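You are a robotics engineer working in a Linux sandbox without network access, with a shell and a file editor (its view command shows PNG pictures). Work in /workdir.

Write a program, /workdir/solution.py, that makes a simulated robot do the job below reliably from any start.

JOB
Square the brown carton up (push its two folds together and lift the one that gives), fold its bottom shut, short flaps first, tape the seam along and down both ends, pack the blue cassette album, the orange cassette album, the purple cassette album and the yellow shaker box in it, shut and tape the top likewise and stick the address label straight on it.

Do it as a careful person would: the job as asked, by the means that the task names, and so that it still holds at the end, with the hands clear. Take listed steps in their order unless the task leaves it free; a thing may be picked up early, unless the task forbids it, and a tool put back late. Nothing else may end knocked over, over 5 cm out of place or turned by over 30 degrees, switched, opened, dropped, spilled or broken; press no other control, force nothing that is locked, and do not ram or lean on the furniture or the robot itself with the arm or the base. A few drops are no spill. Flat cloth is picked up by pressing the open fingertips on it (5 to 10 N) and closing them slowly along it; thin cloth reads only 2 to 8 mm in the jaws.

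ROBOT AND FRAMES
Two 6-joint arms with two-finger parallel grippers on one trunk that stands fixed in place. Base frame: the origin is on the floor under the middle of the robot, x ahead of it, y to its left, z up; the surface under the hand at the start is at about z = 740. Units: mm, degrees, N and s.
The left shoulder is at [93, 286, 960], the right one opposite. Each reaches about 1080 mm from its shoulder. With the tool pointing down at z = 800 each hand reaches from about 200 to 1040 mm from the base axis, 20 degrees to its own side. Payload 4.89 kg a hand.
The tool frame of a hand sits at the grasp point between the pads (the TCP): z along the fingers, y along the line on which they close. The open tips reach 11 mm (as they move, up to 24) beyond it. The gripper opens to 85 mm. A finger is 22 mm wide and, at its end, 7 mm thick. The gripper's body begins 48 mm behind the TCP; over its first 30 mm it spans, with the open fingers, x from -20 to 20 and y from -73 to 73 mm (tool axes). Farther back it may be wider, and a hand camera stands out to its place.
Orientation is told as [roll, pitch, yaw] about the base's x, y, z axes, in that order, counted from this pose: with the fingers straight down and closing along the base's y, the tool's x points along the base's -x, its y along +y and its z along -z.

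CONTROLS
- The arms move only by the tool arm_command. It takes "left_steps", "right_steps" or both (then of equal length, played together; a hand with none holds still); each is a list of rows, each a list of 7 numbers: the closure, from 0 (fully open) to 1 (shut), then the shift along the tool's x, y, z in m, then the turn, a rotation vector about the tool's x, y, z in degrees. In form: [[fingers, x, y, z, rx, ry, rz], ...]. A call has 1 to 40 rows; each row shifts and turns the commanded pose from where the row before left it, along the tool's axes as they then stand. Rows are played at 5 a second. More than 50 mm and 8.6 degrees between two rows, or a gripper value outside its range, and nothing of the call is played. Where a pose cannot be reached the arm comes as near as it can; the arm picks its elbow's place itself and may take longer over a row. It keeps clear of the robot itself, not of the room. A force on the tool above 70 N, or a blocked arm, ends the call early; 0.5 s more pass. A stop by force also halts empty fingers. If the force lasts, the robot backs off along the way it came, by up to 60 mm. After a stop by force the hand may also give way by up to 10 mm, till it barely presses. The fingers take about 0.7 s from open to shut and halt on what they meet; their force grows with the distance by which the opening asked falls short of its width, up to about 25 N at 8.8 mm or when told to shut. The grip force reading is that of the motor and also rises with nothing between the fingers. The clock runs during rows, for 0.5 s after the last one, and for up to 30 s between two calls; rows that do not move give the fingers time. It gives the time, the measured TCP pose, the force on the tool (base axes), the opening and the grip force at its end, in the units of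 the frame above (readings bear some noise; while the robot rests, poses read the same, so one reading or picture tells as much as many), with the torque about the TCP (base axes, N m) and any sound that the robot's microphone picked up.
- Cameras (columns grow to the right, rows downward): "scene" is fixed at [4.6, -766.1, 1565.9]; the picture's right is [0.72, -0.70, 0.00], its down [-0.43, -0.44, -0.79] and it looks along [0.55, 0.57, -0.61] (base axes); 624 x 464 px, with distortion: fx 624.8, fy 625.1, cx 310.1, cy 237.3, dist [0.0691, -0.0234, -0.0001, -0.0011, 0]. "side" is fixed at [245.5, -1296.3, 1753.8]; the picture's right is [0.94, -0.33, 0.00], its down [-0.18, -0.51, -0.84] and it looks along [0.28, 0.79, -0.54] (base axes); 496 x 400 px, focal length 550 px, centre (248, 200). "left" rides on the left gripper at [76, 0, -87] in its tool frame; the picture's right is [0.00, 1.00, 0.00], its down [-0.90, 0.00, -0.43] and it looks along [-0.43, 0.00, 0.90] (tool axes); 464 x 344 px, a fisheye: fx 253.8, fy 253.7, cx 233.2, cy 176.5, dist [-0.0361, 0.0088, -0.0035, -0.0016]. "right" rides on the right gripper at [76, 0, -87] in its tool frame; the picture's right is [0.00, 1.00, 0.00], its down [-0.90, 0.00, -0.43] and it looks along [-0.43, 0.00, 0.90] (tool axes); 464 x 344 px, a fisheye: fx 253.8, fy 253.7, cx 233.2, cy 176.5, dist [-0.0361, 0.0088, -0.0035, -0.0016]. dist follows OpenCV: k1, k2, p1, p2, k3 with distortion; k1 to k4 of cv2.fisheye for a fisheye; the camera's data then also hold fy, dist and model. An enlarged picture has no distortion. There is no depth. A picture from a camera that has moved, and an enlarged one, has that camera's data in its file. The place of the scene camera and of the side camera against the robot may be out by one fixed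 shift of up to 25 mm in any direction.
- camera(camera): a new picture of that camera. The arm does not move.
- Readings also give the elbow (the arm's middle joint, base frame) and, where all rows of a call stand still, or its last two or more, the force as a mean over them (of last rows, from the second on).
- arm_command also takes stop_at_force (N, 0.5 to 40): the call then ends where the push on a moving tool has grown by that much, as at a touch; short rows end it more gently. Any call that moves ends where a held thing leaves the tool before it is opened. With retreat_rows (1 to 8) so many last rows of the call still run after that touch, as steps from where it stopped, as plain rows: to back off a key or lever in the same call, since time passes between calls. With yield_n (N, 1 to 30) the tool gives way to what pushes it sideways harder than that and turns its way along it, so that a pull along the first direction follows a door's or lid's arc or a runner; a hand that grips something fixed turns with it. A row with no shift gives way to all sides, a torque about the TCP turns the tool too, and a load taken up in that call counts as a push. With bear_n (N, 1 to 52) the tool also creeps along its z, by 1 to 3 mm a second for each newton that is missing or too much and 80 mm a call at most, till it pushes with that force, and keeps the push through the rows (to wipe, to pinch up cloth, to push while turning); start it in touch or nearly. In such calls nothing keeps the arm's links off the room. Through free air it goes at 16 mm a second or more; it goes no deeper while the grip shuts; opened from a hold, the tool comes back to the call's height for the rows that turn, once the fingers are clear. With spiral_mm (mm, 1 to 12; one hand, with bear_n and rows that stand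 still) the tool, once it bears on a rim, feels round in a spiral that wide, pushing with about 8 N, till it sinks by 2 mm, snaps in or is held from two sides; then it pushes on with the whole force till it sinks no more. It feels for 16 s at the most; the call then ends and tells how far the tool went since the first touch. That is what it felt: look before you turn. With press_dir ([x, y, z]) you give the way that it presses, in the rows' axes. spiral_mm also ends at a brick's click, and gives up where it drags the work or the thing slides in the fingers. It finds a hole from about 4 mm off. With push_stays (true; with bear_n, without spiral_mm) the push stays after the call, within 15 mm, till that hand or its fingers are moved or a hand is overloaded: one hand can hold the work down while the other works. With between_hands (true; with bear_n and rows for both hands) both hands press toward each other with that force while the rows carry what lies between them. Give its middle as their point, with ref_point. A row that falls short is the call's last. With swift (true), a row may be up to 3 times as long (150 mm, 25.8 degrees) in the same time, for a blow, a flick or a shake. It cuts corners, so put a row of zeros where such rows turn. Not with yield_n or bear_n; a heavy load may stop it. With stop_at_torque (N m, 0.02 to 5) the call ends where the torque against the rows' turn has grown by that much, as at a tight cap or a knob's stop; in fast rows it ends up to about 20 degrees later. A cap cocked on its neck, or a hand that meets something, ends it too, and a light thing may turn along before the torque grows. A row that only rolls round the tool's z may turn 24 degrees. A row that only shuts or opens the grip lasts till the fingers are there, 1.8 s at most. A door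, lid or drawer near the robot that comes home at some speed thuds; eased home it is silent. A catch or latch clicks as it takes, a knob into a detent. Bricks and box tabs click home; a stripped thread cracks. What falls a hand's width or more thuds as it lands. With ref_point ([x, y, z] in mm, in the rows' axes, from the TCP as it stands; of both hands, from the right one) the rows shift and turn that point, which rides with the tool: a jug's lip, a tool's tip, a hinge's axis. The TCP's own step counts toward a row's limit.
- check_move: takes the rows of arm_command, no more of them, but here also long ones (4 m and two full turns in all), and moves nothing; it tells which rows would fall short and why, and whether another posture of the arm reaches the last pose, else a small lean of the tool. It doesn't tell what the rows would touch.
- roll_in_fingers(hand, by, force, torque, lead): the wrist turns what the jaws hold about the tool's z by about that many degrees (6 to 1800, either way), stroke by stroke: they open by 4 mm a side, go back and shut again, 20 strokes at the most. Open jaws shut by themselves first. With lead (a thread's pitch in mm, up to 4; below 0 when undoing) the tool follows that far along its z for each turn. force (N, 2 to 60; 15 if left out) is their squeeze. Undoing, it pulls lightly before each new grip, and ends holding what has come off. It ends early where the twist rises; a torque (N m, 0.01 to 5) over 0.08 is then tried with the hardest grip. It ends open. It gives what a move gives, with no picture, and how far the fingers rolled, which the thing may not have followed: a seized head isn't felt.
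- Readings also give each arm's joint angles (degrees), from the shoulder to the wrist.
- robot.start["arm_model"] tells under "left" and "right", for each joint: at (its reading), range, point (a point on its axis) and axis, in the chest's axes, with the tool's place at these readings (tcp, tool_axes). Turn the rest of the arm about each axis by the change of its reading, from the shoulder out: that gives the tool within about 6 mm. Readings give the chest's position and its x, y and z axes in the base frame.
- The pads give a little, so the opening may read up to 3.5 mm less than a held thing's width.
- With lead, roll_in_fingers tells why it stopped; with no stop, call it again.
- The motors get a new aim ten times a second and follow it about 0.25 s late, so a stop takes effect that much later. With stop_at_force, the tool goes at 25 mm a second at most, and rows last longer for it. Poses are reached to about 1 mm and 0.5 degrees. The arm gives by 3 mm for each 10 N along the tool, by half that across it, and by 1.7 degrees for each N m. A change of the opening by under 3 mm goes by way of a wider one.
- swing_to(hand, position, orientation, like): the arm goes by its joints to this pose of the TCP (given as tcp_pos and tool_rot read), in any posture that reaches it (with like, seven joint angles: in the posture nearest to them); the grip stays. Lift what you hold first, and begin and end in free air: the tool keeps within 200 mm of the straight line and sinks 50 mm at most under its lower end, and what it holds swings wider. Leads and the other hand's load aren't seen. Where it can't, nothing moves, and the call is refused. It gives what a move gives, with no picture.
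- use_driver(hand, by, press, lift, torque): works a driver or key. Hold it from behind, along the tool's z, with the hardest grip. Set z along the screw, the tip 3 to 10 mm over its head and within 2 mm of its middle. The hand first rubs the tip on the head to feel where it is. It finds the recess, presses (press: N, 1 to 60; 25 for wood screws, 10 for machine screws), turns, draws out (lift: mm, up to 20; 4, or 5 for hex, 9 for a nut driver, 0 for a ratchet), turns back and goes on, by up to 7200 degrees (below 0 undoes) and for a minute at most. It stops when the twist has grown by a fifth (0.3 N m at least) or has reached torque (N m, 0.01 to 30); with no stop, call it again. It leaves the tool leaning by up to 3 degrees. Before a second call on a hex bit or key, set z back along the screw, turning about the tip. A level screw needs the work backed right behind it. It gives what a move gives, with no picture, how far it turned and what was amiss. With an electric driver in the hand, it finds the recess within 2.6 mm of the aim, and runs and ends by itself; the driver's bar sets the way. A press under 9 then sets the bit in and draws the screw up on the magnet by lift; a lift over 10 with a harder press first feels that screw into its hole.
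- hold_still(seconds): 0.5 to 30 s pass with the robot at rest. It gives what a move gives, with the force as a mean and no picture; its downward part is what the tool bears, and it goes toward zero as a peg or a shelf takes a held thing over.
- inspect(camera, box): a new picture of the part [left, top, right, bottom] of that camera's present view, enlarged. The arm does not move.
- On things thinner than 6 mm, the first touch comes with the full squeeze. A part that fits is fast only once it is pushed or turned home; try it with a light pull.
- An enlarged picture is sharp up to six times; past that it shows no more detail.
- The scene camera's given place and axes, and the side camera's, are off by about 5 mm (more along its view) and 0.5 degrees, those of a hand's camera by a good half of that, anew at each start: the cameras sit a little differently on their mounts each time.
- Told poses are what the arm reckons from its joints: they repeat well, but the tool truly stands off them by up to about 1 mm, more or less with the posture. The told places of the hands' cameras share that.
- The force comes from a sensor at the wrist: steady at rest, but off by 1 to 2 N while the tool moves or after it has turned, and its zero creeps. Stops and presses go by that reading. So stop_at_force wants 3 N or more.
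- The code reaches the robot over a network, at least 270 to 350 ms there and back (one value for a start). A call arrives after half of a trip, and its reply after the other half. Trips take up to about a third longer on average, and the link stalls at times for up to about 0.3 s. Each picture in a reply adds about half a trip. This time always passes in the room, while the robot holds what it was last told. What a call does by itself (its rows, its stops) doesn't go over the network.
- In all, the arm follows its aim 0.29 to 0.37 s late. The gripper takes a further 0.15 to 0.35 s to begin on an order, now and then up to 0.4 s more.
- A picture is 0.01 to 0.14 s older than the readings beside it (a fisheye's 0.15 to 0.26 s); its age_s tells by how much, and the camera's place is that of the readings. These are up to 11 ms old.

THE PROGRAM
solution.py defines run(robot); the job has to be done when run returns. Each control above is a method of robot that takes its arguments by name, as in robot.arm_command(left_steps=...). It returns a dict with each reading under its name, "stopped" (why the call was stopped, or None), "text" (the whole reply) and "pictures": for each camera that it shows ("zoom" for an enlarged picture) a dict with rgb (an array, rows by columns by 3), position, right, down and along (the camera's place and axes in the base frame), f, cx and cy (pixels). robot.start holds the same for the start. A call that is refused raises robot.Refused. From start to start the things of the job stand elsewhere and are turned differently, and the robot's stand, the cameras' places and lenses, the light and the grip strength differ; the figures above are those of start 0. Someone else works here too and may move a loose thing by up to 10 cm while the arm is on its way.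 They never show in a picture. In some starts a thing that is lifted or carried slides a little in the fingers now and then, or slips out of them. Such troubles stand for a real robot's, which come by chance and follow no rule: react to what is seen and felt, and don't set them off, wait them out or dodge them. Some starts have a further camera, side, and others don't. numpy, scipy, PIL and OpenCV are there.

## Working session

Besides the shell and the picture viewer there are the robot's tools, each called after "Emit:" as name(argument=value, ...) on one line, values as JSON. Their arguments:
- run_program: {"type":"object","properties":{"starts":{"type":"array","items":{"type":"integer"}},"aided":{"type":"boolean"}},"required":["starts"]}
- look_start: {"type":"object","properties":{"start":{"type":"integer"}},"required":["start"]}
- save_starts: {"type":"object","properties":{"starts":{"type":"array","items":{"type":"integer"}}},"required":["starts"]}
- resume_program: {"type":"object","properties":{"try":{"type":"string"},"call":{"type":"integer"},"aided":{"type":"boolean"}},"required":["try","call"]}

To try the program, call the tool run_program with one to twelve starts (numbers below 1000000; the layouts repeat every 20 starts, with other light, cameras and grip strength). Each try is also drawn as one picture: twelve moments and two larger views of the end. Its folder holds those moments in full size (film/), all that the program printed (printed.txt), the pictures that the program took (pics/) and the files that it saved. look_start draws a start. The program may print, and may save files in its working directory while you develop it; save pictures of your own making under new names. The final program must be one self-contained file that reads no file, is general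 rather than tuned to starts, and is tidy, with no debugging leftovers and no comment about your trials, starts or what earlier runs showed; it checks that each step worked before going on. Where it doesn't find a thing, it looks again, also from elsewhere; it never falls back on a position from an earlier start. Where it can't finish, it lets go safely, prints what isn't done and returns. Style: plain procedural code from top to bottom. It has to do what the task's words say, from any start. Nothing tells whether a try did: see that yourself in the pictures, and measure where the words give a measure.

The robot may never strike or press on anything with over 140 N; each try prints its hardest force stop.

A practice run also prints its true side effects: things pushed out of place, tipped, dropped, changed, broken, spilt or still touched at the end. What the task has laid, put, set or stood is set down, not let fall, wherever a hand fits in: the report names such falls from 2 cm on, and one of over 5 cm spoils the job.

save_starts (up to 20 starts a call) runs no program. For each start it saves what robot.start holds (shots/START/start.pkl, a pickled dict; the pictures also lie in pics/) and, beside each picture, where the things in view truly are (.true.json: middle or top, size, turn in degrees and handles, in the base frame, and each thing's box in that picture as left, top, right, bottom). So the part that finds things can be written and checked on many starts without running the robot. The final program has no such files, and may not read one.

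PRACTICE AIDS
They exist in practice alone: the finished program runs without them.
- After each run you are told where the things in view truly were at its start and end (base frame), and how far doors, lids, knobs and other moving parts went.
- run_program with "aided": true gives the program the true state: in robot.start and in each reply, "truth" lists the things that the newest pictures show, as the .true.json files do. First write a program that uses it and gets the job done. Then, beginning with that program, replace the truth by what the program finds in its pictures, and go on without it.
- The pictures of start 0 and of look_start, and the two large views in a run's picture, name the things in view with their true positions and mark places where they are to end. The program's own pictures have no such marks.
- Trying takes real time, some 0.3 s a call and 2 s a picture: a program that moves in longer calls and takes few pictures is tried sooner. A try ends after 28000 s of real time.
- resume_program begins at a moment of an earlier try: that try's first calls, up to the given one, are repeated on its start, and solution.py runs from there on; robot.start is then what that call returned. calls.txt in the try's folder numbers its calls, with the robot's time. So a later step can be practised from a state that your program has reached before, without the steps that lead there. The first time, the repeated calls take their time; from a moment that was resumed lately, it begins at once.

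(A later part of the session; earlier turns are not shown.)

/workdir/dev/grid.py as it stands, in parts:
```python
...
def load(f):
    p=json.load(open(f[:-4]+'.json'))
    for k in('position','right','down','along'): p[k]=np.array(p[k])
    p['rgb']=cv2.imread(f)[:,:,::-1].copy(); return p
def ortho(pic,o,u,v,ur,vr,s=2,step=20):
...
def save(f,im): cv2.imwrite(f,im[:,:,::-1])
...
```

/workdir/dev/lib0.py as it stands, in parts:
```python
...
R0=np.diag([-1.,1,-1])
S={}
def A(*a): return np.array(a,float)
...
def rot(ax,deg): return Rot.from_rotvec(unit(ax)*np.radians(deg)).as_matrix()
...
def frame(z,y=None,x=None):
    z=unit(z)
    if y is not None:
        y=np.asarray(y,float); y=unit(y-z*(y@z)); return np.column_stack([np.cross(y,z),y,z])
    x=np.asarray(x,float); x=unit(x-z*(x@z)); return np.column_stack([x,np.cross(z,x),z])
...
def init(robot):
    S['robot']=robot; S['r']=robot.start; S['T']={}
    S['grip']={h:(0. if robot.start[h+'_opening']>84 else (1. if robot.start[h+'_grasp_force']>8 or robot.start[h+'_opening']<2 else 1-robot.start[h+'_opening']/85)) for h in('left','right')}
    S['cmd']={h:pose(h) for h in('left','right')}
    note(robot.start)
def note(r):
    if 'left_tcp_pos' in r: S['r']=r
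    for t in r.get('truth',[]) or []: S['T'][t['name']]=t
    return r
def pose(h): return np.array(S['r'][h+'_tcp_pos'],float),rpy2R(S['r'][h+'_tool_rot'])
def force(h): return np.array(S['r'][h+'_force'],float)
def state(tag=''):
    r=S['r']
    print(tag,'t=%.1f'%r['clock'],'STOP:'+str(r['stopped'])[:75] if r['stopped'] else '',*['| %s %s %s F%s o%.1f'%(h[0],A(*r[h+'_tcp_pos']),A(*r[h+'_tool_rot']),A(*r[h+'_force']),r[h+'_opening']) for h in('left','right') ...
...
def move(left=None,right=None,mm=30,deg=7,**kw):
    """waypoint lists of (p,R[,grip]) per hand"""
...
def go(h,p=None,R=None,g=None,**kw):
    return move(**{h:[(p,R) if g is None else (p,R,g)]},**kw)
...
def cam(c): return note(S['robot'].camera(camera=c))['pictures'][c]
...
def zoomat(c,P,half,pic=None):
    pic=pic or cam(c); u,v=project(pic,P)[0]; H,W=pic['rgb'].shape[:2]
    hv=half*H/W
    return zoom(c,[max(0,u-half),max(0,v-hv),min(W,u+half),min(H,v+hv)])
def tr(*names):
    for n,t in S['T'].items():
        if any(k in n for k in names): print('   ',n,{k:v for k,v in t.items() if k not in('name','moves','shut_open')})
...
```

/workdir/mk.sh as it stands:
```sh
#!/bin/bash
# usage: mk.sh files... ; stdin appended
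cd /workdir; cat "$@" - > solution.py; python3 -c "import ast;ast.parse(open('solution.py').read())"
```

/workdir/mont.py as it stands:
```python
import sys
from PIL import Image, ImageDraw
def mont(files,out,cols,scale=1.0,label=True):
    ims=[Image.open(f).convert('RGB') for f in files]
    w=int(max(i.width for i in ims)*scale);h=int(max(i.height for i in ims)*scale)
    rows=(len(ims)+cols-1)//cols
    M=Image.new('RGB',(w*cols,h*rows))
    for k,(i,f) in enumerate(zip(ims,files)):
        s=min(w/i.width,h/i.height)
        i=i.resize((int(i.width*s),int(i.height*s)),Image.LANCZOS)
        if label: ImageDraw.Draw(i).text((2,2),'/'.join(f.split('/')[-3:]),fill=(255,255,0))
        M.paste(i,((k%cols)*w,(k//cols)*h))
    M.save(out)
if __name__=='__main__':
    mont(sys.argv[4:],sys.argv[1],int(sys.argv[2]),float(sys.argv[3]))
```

```bash
cd /workdir; ./mk.sh dev/lib0.py <<'E'
def run(robot):
    init(robot)
    T=S['T']; c=A(*T['brown carton']['centre']); ya=np.radians(T['brown carton']['yaw']); c[2]=740
    e=A(np.cos(ya),np.sin(ya),0); n=np.cross(Z,e)
    RL=frame(-Z,x=-e); RR=frame(-Z,x=e)
    pl=c-e*(117+11+8-20)+Z*20.5; pr=c+e*(273+11+8+20)+Z*20.5
    move(left=(c+e*70+Z*150,RL,.3),right=(pr+Z*250+e*80,RR,.3))
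    go('left',c+e*70+Z*36); go('left',c+e*70+Z*29); state()
    go('left',S['cmd']['left'][0]+e*20); state(); tr('inside'); go('left',S['cmd']['left'][0]+Z*30)
    move(left=[(pl+Z*40,RL),(pl,RL)],right=[(pr+Z*100,RR),(pr,RR)]); state()
    cam('side')
    go('left',pl+e*8)
    def pr_(a):
        print(a,pose('right')[0],force('left'),force('right'),T['brown carton back wall']['now'],T['brown carton back wall']['pivot'],T['brown carton']['centre'])
    go('right',pose('right')[0]-e*30,stop_at_force=4); state(); tr('carton inside')
    for i in range(6):
        go('right',S['cmd']['right'][0]-e*1.5); pr_('push')
    p0=S['cmd']['right'][0]
    for a in [4,7,10,15,20,30,40,50,60,55,50,40]:
        r=np.radians(a)
        go('right',p0+e*155*(np.cos(r)-1)+Z*155*(np.sin(r)-.035)); pr_(a)
        if a in(10,40): cam('side')
        if np.linalg.norm(force('right'))>35: break
    cam('side');
E
```

```text
(no output)
```

Emit:
run_program(starts=[9], aided=true)

```text
start 9: the program ran to its end; ended at 32 s after 23 calls; force stops 0; side effects: to carton right is still touched; to carton left is still touched; picture: runs/007_start9/film.png
truly, at the start (base frame, mm): brown carton middle [561.0, 154.0, 742.0], turned -88.0 degrees; blue cassette album middle [673.0, 403.0, 780.0], turned -78.0 degrees; brown carton inside top [519.0, 152.0, 821.0], turned -88.0 degrees; orange cassette album middle [745.0, 420.0, 780.0], turned -76.0 degrees; purple cassette album middle [817.0, 438.0, 780.0], turned -74.0 degrees; yellow shaker box middle [600.0, 375.0, 778.0], turned -72.0 degrees; address label middle [469.0, -247.0, 819.0], turned -95.0 degrees; brown carton back wall middle [568.0, -1.0, 751.0], turned to 178.0 degrees (shut 90.0, open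 0.0); brown carton right wall middle [569.0, -39.0, 744.0], turned to 2.0 degrees (shut 90.0, open 0.0); brown carton back bottom flap middle [480.0, -5.0, 751.0], turned to 0.0 degrees (shut 90.0, open 0.0); brown carton right bottom flap middle [486.0, -42.0, 744.0], turned to -0.0 degrees (shut 90.0, open 0.0); brown carton back top flap middle [655.0, 3.0, 751.0], turned to 0.0 degrees (shut 90.0, open 0.0); brown carton right top flap middle [653.0, -35.0, 744.0], turned to -0.0 degrees (shut 90.0, open 0.0); order tray middle [712.0, 412.0, 746.0], turned -76.0 degrees; label feeder middle [495.0, -249.0, 781.0], turned -95.0 degrees; red patch plug middle [788.0, 579.0, 751.0], turned -90.0 degrees
truly, at the end (base frame, mm): brown carton middle [563.0, 148.0, 764.0], turned -88.0 degrees; blue cassette album middle [673.0, 403.0, 780.0], turned -78.0 degrees; brown carton inside top [520.0, 161.0, 842.0], turned -88.0 degrees; orange cassette album middle [745.0, 420.0, 780.0], turned -76.0 degrees; purple cassette album middle [817.0, 438.0, 780.0], turned -74.0 degrees; yellow shaker box middle [600.0, 375.0, 778.0], turned -72.0 degrees; address label middle [469.0, -247.0, 819.0], turned -95.0 degrees; brown carton left wall middle [561.0, 186.0, 763.0], turned to 2.0 degrees (shut 90.0, open 0.0); brown carton right wall middle [571.0, -41.0, 804.0], turned to 2.0 degrees (shut 90.0, open 0.0); brown carton left top flap middle [645.0, 189.0, 763.0], turned to 0.0 degrees (shut 90.0, open 0.0); brown carton left bottom flap middle [478.0, 182.0, 763.0], turned to 0.0 degrees (shut 90.0, open 0.0); brown carton right bottom flap middle [487.0, -44.0, 804.0], turned to -0.0 degrees (shut 90.0, open 0.0); brown carton right top flap middle [655.0, -37.0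, 804.0], turned to 0.0 degrees (shut 90.0, open 0.0); brown carton back wall middle [569.0, -2.0, 803.0], turned to 178.0 degrees (shut 90.0, open 0.0); brown carton front top flap middle [651.0, 151.0, 764.0], turned to 0.1 degrees (shut 90.0, open 0.0); brown carton front bottom flap middle [476.0, 144.0, 764.0], turned to 0.0 degrees (shut 90.0, open 0.0)
truly, parts that move: brown carton back wall turns from 90 (shut) to 0 (open) degrees: 178 at the start, 178 to 178 on the way, 178 at the end; brown carton right wall turns from 90 (shut) to 0 (open) degrees: 2 at the start, 2 to 2 on the way, 2 at the end; brown carton back bottom flap turns from 90 (shut) to 0 (open) degrees: 0 at the start, 0 to 0 on the way, 0 at the end; brown carton right bottom flap turns from 90 (shut) to 0 (open) degrees: -0 at the start, -0 to -0 on the way, -0 at the end; brown carton back top flap turns from 90 (shut) to 0 (open) degrees: 0 at the start, 0 to 0 on the way, 0 at the end; brown carton right top flap turns from 90 (shut) to 0 (open) degrees: -0 at the start, -0 to -0 on the way, 0 at the end; brown carton left wall turns from 90 (shut) to 0 (open) degrees: 2 at the start, 2 to 2 on the way, 2 at the end; brown carton front top flap turns from 90 (shut) to 0 (open) degrees: 0 at the start, 0 to 0.1 on the way, 0.1 at the end
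 t=7.3  | l [564.1  83.4 771.5] [ -0.2   0.1 -88.1] F[-1.2  1.1  6.2] o59.9 | r [ 574.7 -238.  1010.8] [ 0.2  0.  92.1] F[ 0.4  0.1 -0.6] o59.2 
 t=8.7  | l [565.1  63.7 771.4] [ -0.1   0.2 -88.1] F[-1.5  2.2  5. ] o59.9 | r [ 574.7 -237.9 1010.8] [ 0.2  0.  92.1] F[ 0.4  0.3 -0.2] o59.2 
    brown carton inside {'top': [521.0, 134.0, 821.0], 'size': [218.0, 143.0], 'yaw': -87.0}
 t=13.1  | l [557.  269.4 760.1] [ -0.2   0.1 -88.1] F[-0.4  0.3 -1.9] o59.2 | r [ 572.5 -157.5  760.2] [-0.1  0.  92.1] F[ 0.7  0.  -0.2] o59.2 
 t=16.6 STOP:stopped in row 2 (right hand): the force on the tool changed by as much as  | l [557.  261.8 760. ] [ -0.2   0.2 -88. ] F[-1.   1.6 -2.5] o59.2 | r [ 571.6 -145.   761.2] [-0.2  0.  92.2] F[-0.3 -1.4  0. ] o59.2 
    brown carton inside {'top': [520.0, 134.0, 821.0], 'size': [218.0, 143.0], 'yaw': -88.0}
push [ 571.3 -144.6  761. ] [-0.3  2.  -2.3] [-0.5 -2.7  0. ] 178.0 [574.0, -133.0, 749.0] [563.0, 136.0, 742.0]
push [ 571.8 -143.5  760.9] [ 0.3  3.9 -2.6] [-0.7 -5.1 -0.3] 178.0 [574.0, -133.0, 749.0] [563.0, 137.0, 742.0]
push [ 571.8 -143.   761. ] [ 0.6  5.1 -2. ] [-1.1 -6.6 -0.1] 178.0 [574.0, -132.0, 749.0] [563.0, 137.0, 742.0]
push [ 571.8 -142.1  761.1] [ 0.4  7.2 -1.9] [-1.  -8.7  0.1] 178.0 [574.0, -131.0, 749.0] [563.0, 138.0, 742.0]
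push [ 571.8 -141.4  761.2] [ 0.4  9.5 -2.3] [ -0.5 -11.2   0.1] 178.0 [574.0, -131.0, 749.0] [563.0, 139.0, 742.0]
push [ 572.  -140.9  761.2] [ 0.4 10.7 -2.4] [ -0.8 -12.5  -0.2] 178.0 [574.0, -130.0, 749.0] [563.0, 140.0, 742.0]
4 [ 571.2 -140.5  765.6] [-0.2 12.2 -2.7] [ -0.2 -13.1  -0.6] 178.0 [573.0, -130.0, 753.0] [563.0, 140.0, 743.0]
7 [ 571.8 -139.6  773.9] [-0.3 14.2 -1.9] [ -0.7 -15.1  -0.5] 178.0 [574.0, -129.0, 762.0] [563.0, 140.0, 746.0]
10 [ 571.4 -139.   781.8] [ 0.1 14.7 -1.8] [ -0.6 -16.2  -0.3] 178.0 [573.0, -128.0, 770.0] [563.0, 141.0, 748.0]
15 [ 572.1 -137.3  795.4] [ 0.  16.5 -2.4] [ -0.4 -18.2   0.6] 178.0 [574.0, -126.0, 783.0] [563.0, 142.0, 752.0]
20 [ 571.6 -134.3  808.4] [-0.7 20.7 -2.3] [ -0.3 -24.2   1.6] 178.0 [574.0, -123.0, 796.0] [563.0, 143.0, 756.0]
30 [ 572.5 -126.5  835.3] [-1.  32.  -2.7] [  0.3 -35.1   6. ] 178.0 [574.0, -116.0, 823.0] [563.0, 147.0, 764.0]
```

```bash
cd /workdir; cat runs/007_start9/calls.txt | head -11; ./mk.sh dev/lib0.py <<'E'
def run(robot):
    init(robot); S['grip']={'left':.3,'right':.3}
    T=S['T']; ya=np.radians(-88)
    e=A(np.cos(ya),np.sin(ya),0); n=np.cross(Z,e)
    zoomat('right',A(574,-133,749),50); zoomat('left',A(558,250,745),50)
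    cam('side')
    def pr_(a):
        print(a,pose('left')[0][1:],pose('right')[0][1:],force('left')[1:],force('right')[1:],T['brown carton back wall']['now'],T['brown carton back wall']['pivot'][1:],T['brown carton']['centre'][1:])
    p0=S['cmd']['right'][0]; l0=S['cmd']['left'][0]
    for lift,ll in [(0,0),(3,0),(0,20)]:
        for d in [8,16,24,32,40,44]:
            move(right=(p0-e*d/2+Z*lift*(d>8),None),left=(l0+e*d/2+Z*ll*(d>8),None)); pr_((lift,ll,d))
            if np.linalg.norm(force('right'))>58: break
        move(right=(p0,None),left=(l0,None))
E
```

```text
1 4.3 s arm_command
2 6.0 s arm_command
3 7.3 s arm_command
4 8.7 s arm_command
5 9.9 s arm_command
6 13.1 s arm_command
7 13.5 s camera
8 14.8 s arm_command
9 16.6 s arm_command
10 17.9 s arm_command
11 19.1 s arm_command
```

Emit:
resume_program(try="007_start9", call=9, aided=true)

```text
start 9: the program ran to its end; ended at 41 s after 23 calls; force stops 0; side effects: to carton is still touched; to carton right is still touched; to carton left is still touched; picture: runs/008_start9/film.png
truly, at the start (base frame, mm): brown carton middle [561.0, 154.0, 742.0], turned -88.0 degrees; blue cassette album middle [673.0, 403.0, 780.0], turned -78.0 degrees; brown carton inside top [519.0, 152.0, 821.0], turned -88.0 degrees; orange cassette album middle [745.0, 420.0, 780.0], turned -76.0 degrees; purple cassette album middle [817.0, 438.0, 780.0], turned -74.0 degrees; yellow shaker box middle [600.0, 375.0, 778.0], turned -72.0 degrees; address label middle [469.0, -247.0, 819.0], turned -95.0 degrees; brown carton back wall middle [568.0, -1.0, 751.0], turned to 178.0 degrees (shut 90.0, open 0.0); brown carton right wall middle [569.0, -39.0, 744.0], turned to 2.0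 degrees (shut 90.0, open 0.0); brown carton back bottom flap middle [480.0, -5.0, 751.0], turned to 0.0 degrees (shut 90.0, open 0.0); brown carton right bottom flap middle [486.0, -42.0, 744.0], turned to -0.0 degrees (shut 90.0, open 0.0); brown carton back top flap middle [655.0, 3.0, 751.0], turned to 0.0 degrees (shut 90.0, open 0.0); brown carton right top flap middle [653.0, -35.0, 744.0], turned to -0.0 degrees (shut 90.0, open 0.0); order tray middle [712.0, 412.0, 746.0], turned -76.0 degrees; label feeder middle [495.0, -249.0, 781.0], turned -95.0 degrees; red patch plug middle [788.0, 579.0, 751.0], turned -90.0 degrees
truly, at the end (base frame, mm): brown carton middle [563.0, 135.0, 742.0], turned -88.0 degrees; blue cassette album middle [673.0, 403.0, 780.0], turned -78.0 degrees; brown carton inside top [520.0, 134.0, 821.0], turned -88.0 degrees; orange cassette album middle [745.0, 420.0, 780.0], turned -76.0 degrees; purple cassette album middle [817.0, 438.0, 780.0], turned -74.0 degrees; yellow shaker box middle [600.0, 375.0, 778.0], turned -72.0 degrees; address label middle [469.0, -247.0, 819.0], turned -95.0 degrees; brown carton left wall middle [561.0, 173.0, 748.0], turned to 2.0 degrees (shut 90.0, open 0.0); brown carton right wall middle [570.0, -57.0, 744.0], turned to 2.0 degrees (shut 90.0, open 0.0); brown carton right bottom flap middle [487.0, -60.0, 744.0], turned to 0.0 degrees (shut 90.0, open 0.0); brown carton left top flap middle [645.0, 176.0, 748.0], turned to 0.0 degrees (shut 90.0, open 0.0); brown carton left bottom flap middle [477.0, 169.0, 748.0], turned to 0.0 degrees (shut 90.0, open 0.0); brown carton right top flap middle [654.0, -54.0, 744.0], turned to 0.0 degrees (shut 90.0, open 0.0); brown carton back wall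 middle [569.0, -19.0, 751.0], turned to 178.0 degrees (shut 90.0, open 0.0); label feeder middle [495.0, -249.0, 781.0], turned -95.0 degrees; brown carton back bottom flap middle [481.0, -23.0, 751.0], turned to 0.0 degrees (shut 90.0, open 0.0)
truly, parts that move: brown carton back wall turns from 90 (shut) to 0 (open) degrees: 178 at the start, 173.2 to 178 on the way, 178 at the end; brown carton right wall turns from 90 (shut) to 0 (open) degrees: 2 at the start, 2 to 6.8 on the way, 2 at the end; brown carton back bottom flap turns from 90 (shut) to 0 (open) degrees: 0 at the start, 0 to 0 on the way, 0 at the end; brown carton right bottom flap turns from 90 (shut) to 0 (open) degrees: -0 at the start, -0 to -0 on the way, 0 at the end; brown carton back top flap turns from 90 (shut) to 0 (open) degrees: 0 at the start, 0 to 0 on the way, 0 at the end; brown carton right top flap turns from 90 (shut) to 0 (open) degrees: -0 at the start, -0 to -0 on the way, 0 at the end; brown carton left wall turns from 90 (shut) to 0 (open) degrees: 2 at the start, 2 to 6.8 on the way, 2 at the end; brown carton front top flap turns from 90 (shut) to 0 (open) degrees: 0 at the start, 0 to 0.1 on the way, 0.1 at the end
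(0, 0, 8) [261.4 760.1] [-144.8  761.1] [10.9 -1.5] [-11.2   0.6] 178.0 [-134.0, 749.0] [136.0, 742.0]
(0, 0, 16) [260.9 760.2] [-144.9  761.1] [21.9 -1.9] [-23.3   1.1] 178.0 [-134.0, 749.0] [135.0, 742.0]
(0, 0, 24) [260.7 760.4] [-144.7  761.2] [35.6 -1.7] [-35.8   1.6] 178.0 [-134.0, 749.0] [135.0, 742.0]
(0, 0, 32) [260.4 760.6] [-144.7  761.1] [47.1 -1.3] [-47.9   2.4] 178.0 [-134.0, 749.0] [135.0, 742.0]
(0, 0, 40) [260.2 760.5] [-144.5  761.3] [57.6  0. ] [-58.5   3.8] 178.0 [-134.0, 749.0] [135.0, 742.0]
(3, 0, 8) [261.1 760.1] [-144.9  761.3] [10.3 -2.2] [-11.7   0.4] 178.0 [-134.0, 749.0] [135.0, 742.0]
(3, 0, 16) [260.8 760.2] [-145.1  763.4] [22.3 -2. ] [-23.4  -0.5] 177.2 [-134.0, 751.0] [135.0, 742.0]
(3, 0, 24) [260.7 760.3] [-144.8  763.8] [34.2 -2.2] [-35.1   0. ] 177.1 [-134.0, 752.0] [135.0, 742.0]
(3, 0, 32) [260.3 760.3] [-144.9  763.1] [47.6 -2.1] [-48.8   1. ] 177.3 [-134.0, 751.0] [135.0, 742.0]
(3, 0, 40) [260.2 760.4] [-144.7  763.3] [58.1 -2.4] [-58.8   1.3] 177.3 [-134.0, 751.0] [135.0, 742.0]
(0, 20, 8) [261.2 760. ] [-145.   761.1] [ 9.8 -1.4] [-10.2   0.5] 178.0 [-134.0, 749.0] [135.0, 742.0]
(0, 20, 16) [260.6 780. ] [-144.7  760.3] [20.6 -2.3] [-22.5  -0.8] 173.4 [-134.0, 748.0] [136.0, 752.0]
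(0, 20, 24) [260.3 780.7] [-144.5  760.5] [34.4 -0.5] [-34.8  -0.2] 173.2 [-134.0, 748.0] [136.0, 752.0]
(0, 20, 32) [259.9 780.5] [-144.5  760.7] [47.1  0.8] [-46.4  -0.3] 173.2 [-134.0, 748.0] [135.0, 752.0]
(0, 20, 40) [259.4 781.1] [-144.4  759.8] [58.1  1.5] [-59.3   0.3] 173.4 [-134.0, 747.0] [135.0, 752.0]
```

```bash
cd /workdir; ./mk.sh dev/lib0.py <<'E'
def run(robot):
    init(robot); S['grip']={'left':.3,'right':.3}
    T=S['T']; ya=np.radians(-88)
    e=A(np.cos(ya),np.sin(ya),0); n=np.cross(Z,e)
    cam('side')
    def pr_(a):
        print(a,pose('left')[0][1:],pose('right')[0][1:],force('left')[1:],force('right')[1:],T['brown carton back wall']['now'],T['brown carton back wall']['pivot'][1:],T['brown carton']['centre'][1:])
    p0=S['cmd']['right'][0]; l0=S['cmd']['left'][0]; RL=S['cmd']['left'][1]
    corner=l0-Z*20+e*11
    def at(a,d):
        r=np.radians(a); sh=e*154*(1-np.cos(r))*.6
        Q=rot(n,-max(0,a-62)); 
        move(right=(p0-e*d/2+sh+e*154*(np.cos(r)-1)+Z*154*(np.sin(r)-.035)+e*3.6*np.sin(r),None),left=(corner+Q@(l0-corner)+e*d/2+sh+Z*(22*np.sin(np.radians(max(0,a-62))))-e*3.6*np.sin(r),Q@RL)); pr_((a,d))
    for a,d in [(2,20),(4,20),(7,18),(10,15),(15,12),(20,9),(30,7),(40,5),(50,4),(60,3),(70,3),(80,3),(90,2),(85,2),(80,2),(70,2),(90,2),(100,2),(95,2),(90,0),(85,0),(80,0)]:
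        at(a,d)
        if np.linalg.norm(force('right'))>50: break
        if a==100: cam('side')
    cam('side');cam('scene')
E
```

```text
(no output)
```

Emit:
resume_program(try="007_start9", call=9, aided=true)

```text
start 9: the program ran to its end; ended at 47 s after 26 calls; force stops 0; side effects: to carton right is still touched; to carton left is still touched; picture: runs/009_start9/film.png
truly, at the start (base frame, mm): brown carton middle [561.0, 154.0, 742.0], turned -88.0 degrees; blue cassette album middle [673.0, 403.0, 780.0], turned -78.0 degrees; brown carton inside top [519.0, 152.0, 821.0], turned -88.0 degrees; orange cassette album middle [745.0, 420.0, 780.0], turned -76.0 degrees; purple cassette album middle [817.0, 438.0, 780.0], turned -74.0 degrees; yellow shaker box middle [600.0, 375.0, 778.0], turned -72.0 degrees; address label middle [469.0, -247.0, 819.0], turned -95.0 degrees; brown carton back wall middle [568.0, -1.0, 751.0], turned to 178.0 degrees (shut 90.0, open 0.0); brown carton right wall middle [569.0, -39.0, 744.0], turned to 2.0 degrees (shut 90.0, open 0.0); brown carton back bottom flap middle [480.0, -5.0, 751.0], turned to 0.0 degrees (shut 90.0, open 0.0); brown carton right bottom flap middle [486.0, -42.0, 744.0], turned to -0.0 degrees (shut 90.0, open 0.0); brown carton back top flap middle [655.0, 3.0, 751.0], turned to 0.0 degrees (shut 90.0, open 0.0); brown carton right top flap middle [653.0, -35.0, 744.0], turned to -0.0 degrees (shut 90.0, open 0.0); order tray middle [712.0, 412.0, 746.0], turned -76.0 degrees; label feeder middle [495.0, -249.0, 781.0], turned -95.0 degrees; red patch plug middle [788.0, 579.0, 751.0], turned -90.0 degrees
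truly, at the end (base frame, mm): brown carton middle [565.0, 60.0, 743.0], turned -88.0 degrees; blue cassette album middle [673.0, 403.0, 780.0], turned -78.0 degrees; orange cassette album middle [745.0, 420.0, 780.0], turned -76.0 degrees; purple cassette album middle [817.0, 438.0, 780.0], turned -74.0 degrees; yellow shaker box middle [600.0, 375.0, 778.0], turned -72.0 degrees; address label middle [469.0, -247.0, 819.0], turned -95.0 degrees; brown carton left wall middle [561.0, 163.0, 820.0], turned to 78.4 degrees (shut 90.0, open 0.0); brown carton right wall middle [570.0, -71.0, 822.0], turned to 78.4 degrees (shut 90.0, open 0.0); brown carton left bottom flap middle [478.0, 160.0, 820.0], turned to 0.0 degrees (shut 90.0, open 0.0); brown carton left top flap middle [645.0, 166.0, 820.0], turned to 0.0 degrees (shut 90.0, open 0.0); brown carton right bottom flap middle [486.0, -74.0, 822.0], turned to -0.0 degrees (shut 90.0, open 0.0); brown carton right top flap middle [653.0, -68.0, 822.0], turned to 0.0 degrees (shut 90.0, open 0.0); brown carton back wall middle [566.0, 31.0, 899.0], turned to 101.6 degrees (shut 90.0, open 0.0); brown carton back bottom flap middle [479.0, 28.0, 899.0], turned to 0.0 degrees (shut 90.0, open 0.0); brown carton back top flap middle [654.0, 35.0, 899.0], turned to 0.0 degrees (shut 90.0, open 0.0); brown carton front bottom flap middle [478.0, 57.0, 743.0], turned to 0.2 degrees (shut 90.0, open 0.0)
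truly, parts that move: brown carton back wall turns from 90 (shut) to 0 (open) degrees: 178 at the start, 77.4 to 178 on the way, 101.6 at the end; brown carton right wall turns from 90 (shut) to 0 (open) degrees: 2 at the start, 2 to 102.6 on the way, 78.4 at the end; brown carton back bottom flap turns from 90 (shut) to 0 (open) degrees: 0 at the start, 0 to 0 on the way, 0 at the end; brown carton right bottom flap turns from 90 (shut) to 0 (open) degrees: -0 at the start, -0 to -0 on the way, -0 at the end; brown carton back top flap turns from 90 (shut) to 0 (open) degrees: 0 at the start, 0 to 0 on the way, 0 at the end; brown carton right top flap turns from 90 (shut) to 0 (open) degrees: -0 at the start, -0 to -0 on the way, 0 at the end; brown carton left wall turns from 90 (shut) to 0 (open) degrees: 2 at the start, 2 to 102.6 on the way, 78.4 at the end; brown carton left top flap turns from 90 (shut) to 0 (open) degrees: 0 at the start, 0 to 0 on the way, 0 at the end
(2, 20) [261.1 760.2] [-144.9  761.2] [28.5 -1.1] [-28.7   1.6] 178.0 [-134.0, 749.0] [135.0, 742.0]
(4, 20) [260.9 760.2] [-144.9  765.3] [28.6 -1.4] [-28.3  -0.1] 176.5 [-134.0, 753.0] [135.0, 742.0]
(7, 18) [260.6 760.2] [-144.3  774.6] [25.5 -1.5] [-24.8   1. ] 173.0 [-134.0, 763.0] [135.0, 742.0]
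(10, 15) [259.7 760.1] [-144.7  782.2] [20.9 -1.8] [-20.5   1. ] 170.1 [-133.0, 770.0] [134.0, 742.0]
(15, 12) [258.7 760.2] [-143.3  795.6] [15.3 -1.9] [-14.8   0.5] 165.1 [-132.0, 784.0] [133.0, 742.0]
(20, 9) [256.3 759.9] [-142.4  808. ] [10.8 -2.9] [-10.6   1.1] 160.3 [-131.0, 796.0] [130.0, 742.0]
(30, 7) [250.6 759.9] [-138.2  833.1] [ 8.2 -2.6] [-7.2  1. ] 150.2 [-126.0, 821.0] [124.0, 742.0]
(40, 5) [242.6 759.6] [-132.2  854.8] [ 5.3 -2.6] [-5.2  1.1] 140.5 [-119.0, 842.0] [115.0, 742.0]
(50, 4) [231.4 759.4] [-125.6  874.3] [ 3.9 -1.7] [-3.7  0.8] 130.6 [-112.0, 861.0] [103.0, 742.0]
(60, 3) [218.  759.7] [-117.3  889.4] [ 2.6 -3.8] [-2.7  0.4] 120.2 [-103.0, 877.0] [90.0, 742.0]
(70, 3) [206.  761.3] [-107.3  900.5] [ 1.2 -3.3] [-2.2  0.7] 109.2 [-93.0, 889.0] [75.0, 744.0]
(80, 3) [193.3 762.4] [-97.  907.9] [ 1.  -3.8] [-2.1  0.6] 98.7 [-83.0, 896.0] [61.0, 746.0]
(90, 2) [180.3 763.1] [-86.9 910.1] [ 0.9 -3. ] [-2.1 -0.3] 88.6 [-72.0, 899.0] [46.0, 748.0]
(85, 2) [186.9 763.2] [-92.6 908.9] [-0.4 -2.6] [-0.8  0. ] 93.6 [-78.0, 898.0] [53.0, 747.0]
(80, 2) [194.  762.4] [-97.7 907.7] [-1.4 -2. ] [-0.8 -0.3] 99.3 [-83.0, 897.0] [61.0, 746.0]
(70, 2) [206.4 762.1] [-107.6  900.4] [ 0.3 -1.9] [-0.5  0.1] 110.5 [-93.0, 890.0] [75.0, 742.0]
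(90, 2) [180.2 762.6] [-87.2 909.9] [ 0.9 -3.2] [-1.7 -0.1] 89.4 [-73.0, 900.0] [44.0, 746.0]
(100, 2) [166.4 763. ] [-75.9 907.2] [-0.5 -2.8] [-1.7  0. ] 77.5 [-60.0, 897.0] [28.0, 747.0]
(95, 2) [173.3 762.6] [-81.8 909.4] [-0.8 -2.8] [-0.8 -0.5] 83.5 [-66.0, 899.0] [35.0, 746.0]
(90, 0) [181.3 762.7] [-87.4 910.1] [-0.3 -3.1] [-0.4 -0.4] 89.8 [-73.0, 900.0] [44.0, 746.0]
(85, 0) [188.1 763.3] [-93.3 908.9] [-0.2 -1.9] [-0.2 -0.5] 96.6 [-79.0, 899.0] [53.0, 743.0]
(80, 0) [194.8 762.6] [-98.1 907.5] [-0.9 -2.2] [-0.6 -0.4] 101.6 [-84.0, 898.0] [60.0, 743.0]
```

```bash
cd /workdir; ./mk.sh dev/lib0.py <<'E'
def run(robot):
    init(robot); S['grip']={'left':.3,'right':.3}
    T=S['T']; ya=np.radians(-88)
    e=A(np.cos(ya),np.sin(ya),0); n=np.cross(Z,e)
    cam('side')
    def pr_(a):
        print(a,pose('left')[0][1:],pose('right')[0][1:],force('left')[1:],force('right')[1:],T['brown carton left wall']['now'],T['brown carton back wall']['pivot'][1:],T['brown carton']['centre'][1:])
    p0=S['cmd']['right'][0]; l0=S['cmd']['left'][0]; RL=S['cmd']['left'][1]
    corner=l0-Z*19+e*9
    def wp(a,d):
        r=np.radians(min(a,90)); b=np.radians(max(a-90,0)); sh=e*154*(1-np.cos(r))*.6
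        Q=rot(n,-np.clip((a-40)*.7,0,30)); 
        return ((p0-e*d/2+sh+e*154*(np.cos(r)-1)+Z*154*(np.sin(r)-.035)+e*3.6*np.sin(r),None),(corner+Q@(l0-corner)+e*d/2+sh-e*3.6*np.sin(r)+e*230*(1-np.cos(b))+Z*230*np.sin(b),Q@RL))
    def at(*ad):
        W=[wp(*x) for x in ad]; move(right=[w[0] for w in W],left=[w[1] for w in W],mm=10); pr_(ad[-1])
    at((2,20)); at((4,20),(7,18),(10,15),(15,12),(20,9),(30,7),(40,5),(50,4),(60,3),(70,3),(80,3),(90,2))
    for top in (110,120,130,140):
        at(*[(a,2) for a in range(95,top+1,5)])
        if top==130: cam('side')
        at(*[(a,2) for a in range(top-5,89,-5)])
        (pr,_),(pl,_)=wp(90,2)
        go('right',pr+e*60,mm=10); pr_('rel')
        note(robot.hold_still(seconds=10)); pr_('10s')
        if T['brown carton left wall']['now']>88: break
        go('right',pr,mm=10)
    cam('side');
E
```

```text
(no output)
```

Emit:
resume_program(try="007_start9", call=9, aided=true)

```text
start 9: the program ran to its end; ended at 127 s after 26 calls; force stops 0; side effects: none; picture: runs/010_start9/film.png
truly, at the start (base frame, mm): brown carton middle [561.0, 154.0, 742.0], turned -88.0 degrees; blue cassette album middle [673.0, 403.0, 780.0], turned -78.0 degrees; brown carton inside top [519.0, 152.0, 821.0], turned -88.0 degrees; orange cassette album middle [745.0, 420.0, 780.0], turned -76.0 degrees; purple cassette album middle [817.0, 438.0, 780.0], turned -74.0 degrees; yellow shaker box middle [600.0, 375.0, 778.0], turned -72.0 degrees; address label middle [469.0, -247.0, 819.0], turned -95.0 degrees; brown carton back wall middle [568.0, -1.0, 751.0], turned to 178.0 degrees (shut 90.0, open 0.0); brown carton right wall middle [569.0, -39.0, 744.0], turned to 2.0 degrees (shut 90.0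, open 0.0); brown carton back bottom flap middle [480.0, -5.0, 751.0], turned to 0.0 degrees (shut 90.0, open 0.0); brown carton right bottom flap middle [486.0, -42.0, 744.0], turned to -0.0 degrees (shut 90.0, open 0.0); brown carton back top flap middle [655.0, 3.0, 751.0], turned to 0.0 degrees (shut 90.0, open 0.0); brown carton right top flap middle [653.0, -35.0, 744.0], turned to -0.0 degrees (shut 90.0, open 0.0); order tray middle [712.0, 412.0, 746.0], turned -76.0 degrees; label feeder middle [495.0, -249.0, 781.0], turned -95.0 degrees; red patch plug middle [788.0, 579.0, 751.0], turned -90.0 degrees
truly, at the end (base frame, mm): brown carton middle [565.0, 43.0, 742.0], turned -88.0 degrees; blue cassette album middle [673.0, 403.0, 780.0], turned -78.0 degrees; brown carton inside top [523.0, 42.0, 821.0], turned -88.0 degrees; orange cassette album middle [745.0, 420.0, 780.0], turned -76.0 degrees; purple cassette album middle [817.0, 438.0, 780.0], turned -74.0 degrees; yellow shaker box middle [600.0, 375.0, 778.0], turned -72.0 degrees; address label middle [469.0, -247.0, 819.0], turned -95.0 degrees; brown carton back wall middle [569.0, -74.0, 847.0], turned to 139.3 degrees (shut 90.0, open 0.0); brown carton left wall middle [563.0, 101.0, 796.0], turned to 40.7 degrees (shut 90.0, open 0.0); brown carton back bottom flap middle [481.0, -77.0, 847.0], turned to 0.0 degrees (shut 90.0, open 0.0); brown carton back top flap middle [656.0, -71.0, 847.0], turned to 0.0 degrees (shut 90.0, open 0.0); brown carton left top flap middle [647.0, 104.0, 796.0], turned to 0.0 degrees (shut 90.0, open 0.0); brown carton left bottom flap middle [479.0, 98.0, 796.0], turned to 0.0 degrees (shut 90.0, open 0.0); brown carton right wall middle [571.0, -132.0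, 793.0], turned to 40.7 degrees (shut 90.0, open 0.0); brown carton right bottom flap middle [487.0, -134.0, 793.0], turned to -0.0 degrees (shut 90.0, open 0.0); brown carton right top flap middle [654.0, -129.0, 793.0], turned to 0.0 degrees (shut 90.0, open 0.0)
truly, parts that move: brown carton back wall turns from 90 (shut) to 0 (open) degrees: 178 at the start, 88.3 to 178 on the way, 139.3 at the end; brown carton right wall turns from 90 (shut) to 0 (open) degrees: 2 at the start, 2 to 91.7 on the way, 40.7 at the end; brown carton back bottom flap turns from 90 (shut) to 0 (open) degrees: 0 at the start, 0 to 0 on the way, 0 at the end; brown carton right bottom flap turns from 90 (shut) to 0 (open) degrees: -0 at the start, -0 to -0 on the way, -0 at the end; brown carton back top flap turns from 90 (shut) to 0 (open) degrees: 0 at the start, 0 to 0 on the way, 0 at the end; brown carton right top flap turns from 90 (shut) to 0 (open) degrees: -0 at the start, -0 to -0 on the way, 0 at the end; brown carton left wall turns from 90 (shut) to 0 (open) degrees: 2 at the start, 2 to 91.7 on the way, 40.7 at the end; brown carton left top flap turns from 90 (shut) to 0 (open) degrees: 0 at the start, 0 to 0 on the way, 0 at the end
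(2, 20) [261.1 760.2] [-144.9  761.2] [28.5 -1.1] [-28.7   1.6] 2.0 [-134.0, 749.0] [135.0, 742.0]
(90, 2) [182.7 756.7] [-87.  910.4] [4.4 7.1] [-1.5  0.3] 90.4 [-71.0, 898.0] [49.0, 747.0]
(110, 2) [180.  762.8] [-87.  910.1] [ 0.6 -2.3] [-1.6 -0.4] 91.7 [-72.0, 899.0] [45.0, 747.0]
(90, 2) [179.8 761.4] [-86.6 910.6] [-3.5 20. ] [-0.5 -0.2] 91.5 [-72.0, 899.0] [44.0, 747.0]
rel [179.8 761.5] [-146.9  910.2] [-3.2 19.8] [-0.2 -0.2] 40.7 [-189.0, 845.0] [43.0, 742.0]
10s [179.9 761.5] [-145.9  910.1] [-3.1 20. ] [-0.2 -0.2] 40.7 [-189.0, 845.0] [43.0, 742.0]
(120, 2) [180.  764.6] [-86.4 909.9] [-1.1 -2.3] [ 0.4 -0.4] 40.7 [-189.0, 845.0] [43.0, 742.0]
(90, 2) [180.5 761.5] [-86.3 909.9] [-2.8 20.9] [-0.2 -0.4] 40.7 [-189.0, 845.0] [43.0, 742.0]
rel [180.6 761.6] [-146.6  910. ] [-3.3 20.5] [0.2 0.2] 40.7 [-189.0, 845.0] [43.0, 742.0]
10s [180.6 761.6] [-146.6  909.9] [-3.2 20.3] [ 0.3 -0.5] 40.7 [-189.0, 845.0] [43.0, 742.0]
(130, 2) [179.7 763.6] [-86.3 909.8] [-1.1 -1. ] [ 0.  -0.1] 40.7 [-189.0, 845.0] [43.0, 742.0]
(90, 2) [179.8 761.3] [-86.9 910.1] [-2.9 21.3] [-0.2 -0.5] 40.7 [-189.0, 845.0] [43.0, 742.0]
rel [179.7 761.3] [-146.2  910.3] [-3.3 19.9] [-0.4 -0.7] 40.7 [-189.0, 845.0] [43.0, 742.0]
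10s [179.7 761.2] [-146.1  910.2] [-3.8 20.1] [-0.1 -0.3] 40.7 [-189.0, 845.0] [43.0, 742.0]
(140, 2) [179.3 764.4] [-86.5 909.7] [-1.  -1.9] [ 0.  -1.1] 40.7 [-189.0, 845.0] [43.0, 742.0]
(90, 2) [180.9 761.3] [-86.8 910.3] [-3.6 20.4] [-0.4 -0.4] 40.7 [-189.0, 845.0] [43.0, 742.0]
rel [180.9 761.3] [-146.7  910.6] [-2.9 20.7] [-0.1 -0.3] 40.7 [-189.0, 845.0] [43.0, 742.0]
10s [180.9 761.3] [-146.7  910.6] [-3.  20.5] [ 0.2 -0.6] 40.7 [-189.0, 845.0] [43.0, 742.0]
```

```bash
cd /workdir; ./mk.sh dev/lib0.py <<'E'
def run(robot):
    init(robot); S['grip']={'left':.3,'right':.3}
    T=S['T']; ya=np.radians(-88)
    e=A(np.cos(ya),np.sin(ya),0); n=np.cross(Z,e)
    cam('side')
    def pr_(a):
        print(a,pose('left')[0][1:],pose('right')[0][1:],force('left')[1:],force('right')[1:],T['brown carton left wall']['now'],T['brown carton back wall']['pivot'][1:],T['brown carton']['centre'][1:])
    p0,RR=S['cmd']['right']; l0,RL=S['cmd']['left']
    cl=l0-Z*16+e*11; cr=p0-Z*12-e*11
    def wp(a,d):
        w=np.interp(a,[0,45,90,140,170],[0,45,55,78,92]); b=np.radians(a-w); r=np.radians(w)
        sh=e*30*min(a,45)/45
        QL=rot(n,-np.clip((w-55),0,30)); QR=rot(n,np.clip((a-w-52),0,30))
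        return ((cr+QR@(p0-cr)-e*d/2+sh+e*154*(np.cos(r)-1)+Z*154*(np.sin(r)-.035)+e*3.6*np.sin(r),QR@RR),(cl+QL@(l0-cl)+e*d/2+sh-e*3.6*np.sin(r)+e*230*(1-np.cos(b))+Z*230*np.sin(b),QL@RL))
    def at(*ad):
        W=[wp(*x) for x in ad]; move(right=[w[0] for w in W],left=[w[1] for w in W],mm=10); pr_(ad[-1])
    at((2,20)); at((4,20),(7,18),(10,15),(15,12),(20,9),(30,7),(40,5),(45,5))
    for a in range(55,136,10): at((a-5,3),(a,3))
    cam('side')
    for i in range(3): note(robot.hold_still(seconds=10)); pr_('10s')
    for a in range(125,64,-10): at((a+5,3),(a,3))
    cam('side')
    move(right=(S['cmd']['right'][0]+e*40,None),left=(S['cmd']['left'][0]-e*40,None),mm=5); pr_('rel')
    note(robot.hold_still(seconds=10)); pr_('10s')
    cam('side');
E
```

```text
(no output)
```

Emit:
resume_program(try="007_start9", call=9, aided=true)

```text
start 9: the program ran to its end; ended at 100 s after 27 calls; force stops 0; side effects: none; picture: runs/011_start9/film.png
truly, at the start (base frame, mm): brown carton middle [561.0, 154.0, 742.0], turned -88.0 degrees; blue cassette album middle [673.0, 403.0, 780.0], turned -78.0 degrees; brown carton inside top [519.0, 152.0, 821.0], turned -88.0 degrees; orange cassette album middle [745.0, 420.0, 780.0], turned -76.0 degrees; purple cassette album middle [817.0, 438.0, 780.0], turned -74.0 degrees; yellow shaker box middle [600.0, 375.0, 778.0], turned -72.0 degrees; address label middle [469.0, -247.0, 819.0], turned -95.0 degrees; brown carton back wall middle [568.0, -1.0, 751.0], turned to 178.0 degrees (shut 90.0, open 0.0); brown carton right wall middle [569.0, -39.0, 744.0], turned to 2.0 degrees (shut 90.0, open 0.0); brown carton back bottom flap middle [480.0, -5.0, 751.0], turned to 0.0 degrees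 (shut 90.0, open 0.0); brown carton right bottom flap middle [486.0, -42.0, 744.0], turned to -0.0 degrees (shut 90.0, open 0.0); brown carton back top flap middle [655.0, 3.0, 751.0], turned to 0.0 degrees (shut 90.0, open 0.0); brown carton right top flap middle [653.0, -35.0, 744.0], turned to -0.0 degrees (shut 90.0, open 0.0); order tray middle [712.0, 412.0, 746.0], turned -76.0 degrees; label feeder middle [495.0, -249.0, 781.0], turned -95.0 degrees; red patch plug middle [788.0, 579.0, 751.0], turned -90.0 degrees
truly, at the end (base frame, mm): brown carton middle [564.0, 106.0, 742.0], turned -88.0 degrees; blue cassette album middle [673.0, 403.0, 780.0], turned -78.0 degrees; brown carton inside top [522.0, 104.0, 821.0], turned -88.0 degrees; orange cassette album middle [745.0, 420.0, 780.0], turned -76.0 degrees; purple cassette album middle [817.0, 438.0, 780.0], turned -74.0 degrees; yellow shaker box middle [600.0, 375.0, 778.0], turned -72.0 degrees; address label middle [469.0, -247.0, 819.0], turned -95.0 degrees; brown carton left wall middle [560.0, 201.0, 819.0], turned to 74.1 degrees (shut 90.0, open 0.0); brown carton left bottom flap middle [477.0, 198.0, 819.0], turned to 0.0 degrees (shut 90.0, open 0.0); brown carton left top flap middle [644.0, 204.0, 819.0], turned to 0.0 degrees (shut 90.0, open 0.0); brown carton right wall middle [569.0, -32.0, 818.0], turned to 74.1 degrees (shut 90.0, open 0.0); label feeder middle [495.0, -249.0, 781.0], turned -95.0 degrees; brown carton right bottom flap middle [485.0, -35.0, 818.0], turned to -0.0 degrees (shut 90.0, open 0.0); brown carton right top flap middle [652.0, -29.0, 818.0], turned to 0.0 degrees (shut 90.0, open 0.0); brown carton front bottom flap middle [476.0, 102.0, 742.0], turned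 to -0.0 degrees (shut 90.0, open 0.0); brown carton front top flap middle [651.0, 109.0, 742.0], turned to 0.0 degrees (shut 90.0, open 0.0)
truly, parts that move: brown carton back wall turns from 90 (shut) to 0 (open) degrees: 178 at the start, 45 to 178 on the way, 105.9 at the end; brown carton right wall turns from 90 (shut) to 0 (open) degrees: 2 at the start, 2 to 135 on the way, 74.1 at the end; brown carton back bottom flap turns from 90 (shut) to 0 (open) degrees: 0 at the start, 0 to 0 on the way, 0 at the end; brown carton right bottom flap turns from 90 (shut) to 0 (open) degrees: -0 at the start, -0 to -0 on the way, -0 at the end; brown carton back top flap turns from 90 (shut) to 0 (open) degrees: 0 at the start, 0 to 0 on the way, 0 at the end; brown carton right top flap turns from 90 (shut) to 0 (open) degrees: -0 at the start, -0 to -0 on the way, 0 at the end; brown carton left wall turns from 90 (shut) to 0 (open) degrees: 2 at the start, 2 to 135 on the way, 74.1 at the end; brown carton left top flap turns from 90 (shut) to 0 (open) degrees: 0 at the start, 0 to 0 on the way, 0 at the end
(2, 20) [260.  760.3] [-145.9  761.2] [29.2 -0.8] [-28.7   1.4] 2.0 [-135.0, 749.0] [134.0, 742.0]
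(45, 5) [234.  759.6] [-132.3  865.2] [ 6.6 -2.3] [-5.4  1.8] 44.6 [-119.0, 852.0] [106.0, 742.0]
(55, 3) [231.8 790.5] [-128.7  869. ] [ 3.2 -3.5] [-3.8  0.3] 54.3 [-115.0, 856.0] [105.0, 757.0]
(65, 3) [225.8 821.3] [-124.1  873. ] [ 2.9 -2.8] [-3.5 -0.3] 64.5 [-110.0, 860.0] [102.0, 773.0]
(75, 3) [215.  851.1] [-120.  877.] [ 2.6 -2.8] [-3.4  0.3] 74.6 [-106.0, 864.0] [97.0, 788.0]
(85, 3) [200.5 879.5] [-115.   880.1] [ 2.3 -2.3] [-3.6  0.9] 84.8 [-101.0, 867.0] [90.0, 802.0]
(95, 3) [186.5 900.3] [-106.6  886.1] [ 2.  -2.6] [-3.4  1. ] 95.1 [-93.0, 873.0] [83.0, 812.0]
(105, 3) [173.4 916.3] [-96.4 891.9] [ 1.5 -2.6] [-3.1  0.8] 105.2 [-82.0, 879.0] [76.0, 821.0]
(115, 3) [159.2 930.2] [-84.6 897.3] [ 1.5 -2.4] [-3.   1.7] 115.4 [-70.0, 884.0] [69.0, 828.0]
(125, 3) [143.2 942.6] [-73.9 901.1] [ 1.3 -1.9] [-1.6  0. ] 125.5 [-59.0, 888.0] [60.0, 835.0]
(135, 3) [126.9 953.8] [-63.7 903.5] [ 1.8 -1.3] [-2.5 -0.8] 135.0 [-47.0, 891.0] [52.0, 841.0]
10s [126.9 953.7] [-63.7 903.5] [ 1.7 -1.2] [-2.2 -1. ] 135.0 [-47.0, 891.0] [52.0, 841.0]
10s [126.9 953.7] [-63.6 903.5] [ 1.3 -0.9] [-1.9 -1.1] 135.0 [-47.0, 891.0] [52.0, 841.0]
10s [126.9 953.7] [-63.6 903.5] [ 1.  -1.3] [-2.2 -1.4] 135.0 [-47.0, 891.0] [52.0, 841.0]
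(125, 3) [143.1 942.7] [-74.2 901.2] [-0.4 -2.2] [-0.3  0.2] 125.1 [-59.0, 887.0] [61.0, 836.0]
(115, 3) [159.1 930.6] [-84.9 896.6] [ 0.3 -1.2] [-0.5 -0.4] 115.1 [-71.0, 883.0] [70.0, 829.0]
(105, 3) [173.2 916.4] [-95.8 891.8] [ 0.7 -0.6] [-0.9  0.3] 105.2 [-82.0, 878.0] [77.0, 822.0]
(95, 3) [185.7 901. ] [-106.2  885.6] [ 0.4 -1.8] [-0.4 -0.6] 95.4 [-92.0, 871.0] [84.0, 814.0]
(85, 3) [200.  879.7] [-113.7  880.1] [-0.9 -2.7] [-0.5  0. ] 85.6 [-100.0, 867.0] [91.0, 803.0]
(75, 3) [213.8 851.2] [-118.4  877. ] [ 0.9 -1.8] [0. 0.] 76.0 [-104.0, 865.0] [96.0, 788.0]
(65, 3) [224.4 822.3] [-122.9  872.4] [-1.3 -1.3] [0.2 0. ] 70.3 [-81.0, 882.0] [103.0, 756.0]
rel [264.6 821.8] [-162.9  872.8] [-1.4 -1.7] [-0.1 -0.3] 74.1 [-52.0, 893.0] [106.0, 742.0]
10s [264.6 821.8] [-163.   872.7] [-0.9 -2. ] [ 0.3 -0.5] 74.1 [-52.0, 893.0] [106.0, 742.0]
```

```bash
cd /workdir
./mk.sh dev/lib0.py <<'E'
def run(robot):
    init(robot)
    T=S['T']; c=A(*T['brown carton inside']['top'])+A(42,-77,0); c[2]=740
    R=rot(Y,15)@R0
    move(left=(c+A(50,380,420),R),right=(c+A(30,-380,420),R)); state()
    cam('left');cam('right')
    go('right',c+A(50,0,430)); cam('right')
    json.dump(T,open('T.json','w'))
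E
```

```text
(no output)
```

```bash
cd /workdir; python3 - <<'E'
import sys,glob; sys.path.insert(0,'dev')
from grid import *
ims=[]
for s in range(20):
    T={}
    for f in glob.glob(f'shots/{s}/pics/*.true.json'):
        for t in json.load(open(f))['things']: T[t['name']]=t
    l=load(f'shots/{s}/pics/000_left.png'); r=load(f'shots/{s}/pics/000_right.png')
    a=ortho(l,A(0,0,742),-Y,X,(-800,700),(100,1100),.26,200); b=ortho(r,A(0,0,742),-Y,X,(-800,700),(100,1100),.26,200)
    m=int((800-(l['position'][1]+r['position'][1])/2)*.26); a[:,m:]=b[:,m:]
    cv2.putText(a,str(s),(350,250),0,.7,(255,0,255),2); ims.append(a)
save('/tmp/a.png',np.vstack([np.hstack(ims[i:i+5]) for i in range(0,20,5)]))
E
```

```text
(no output)
```

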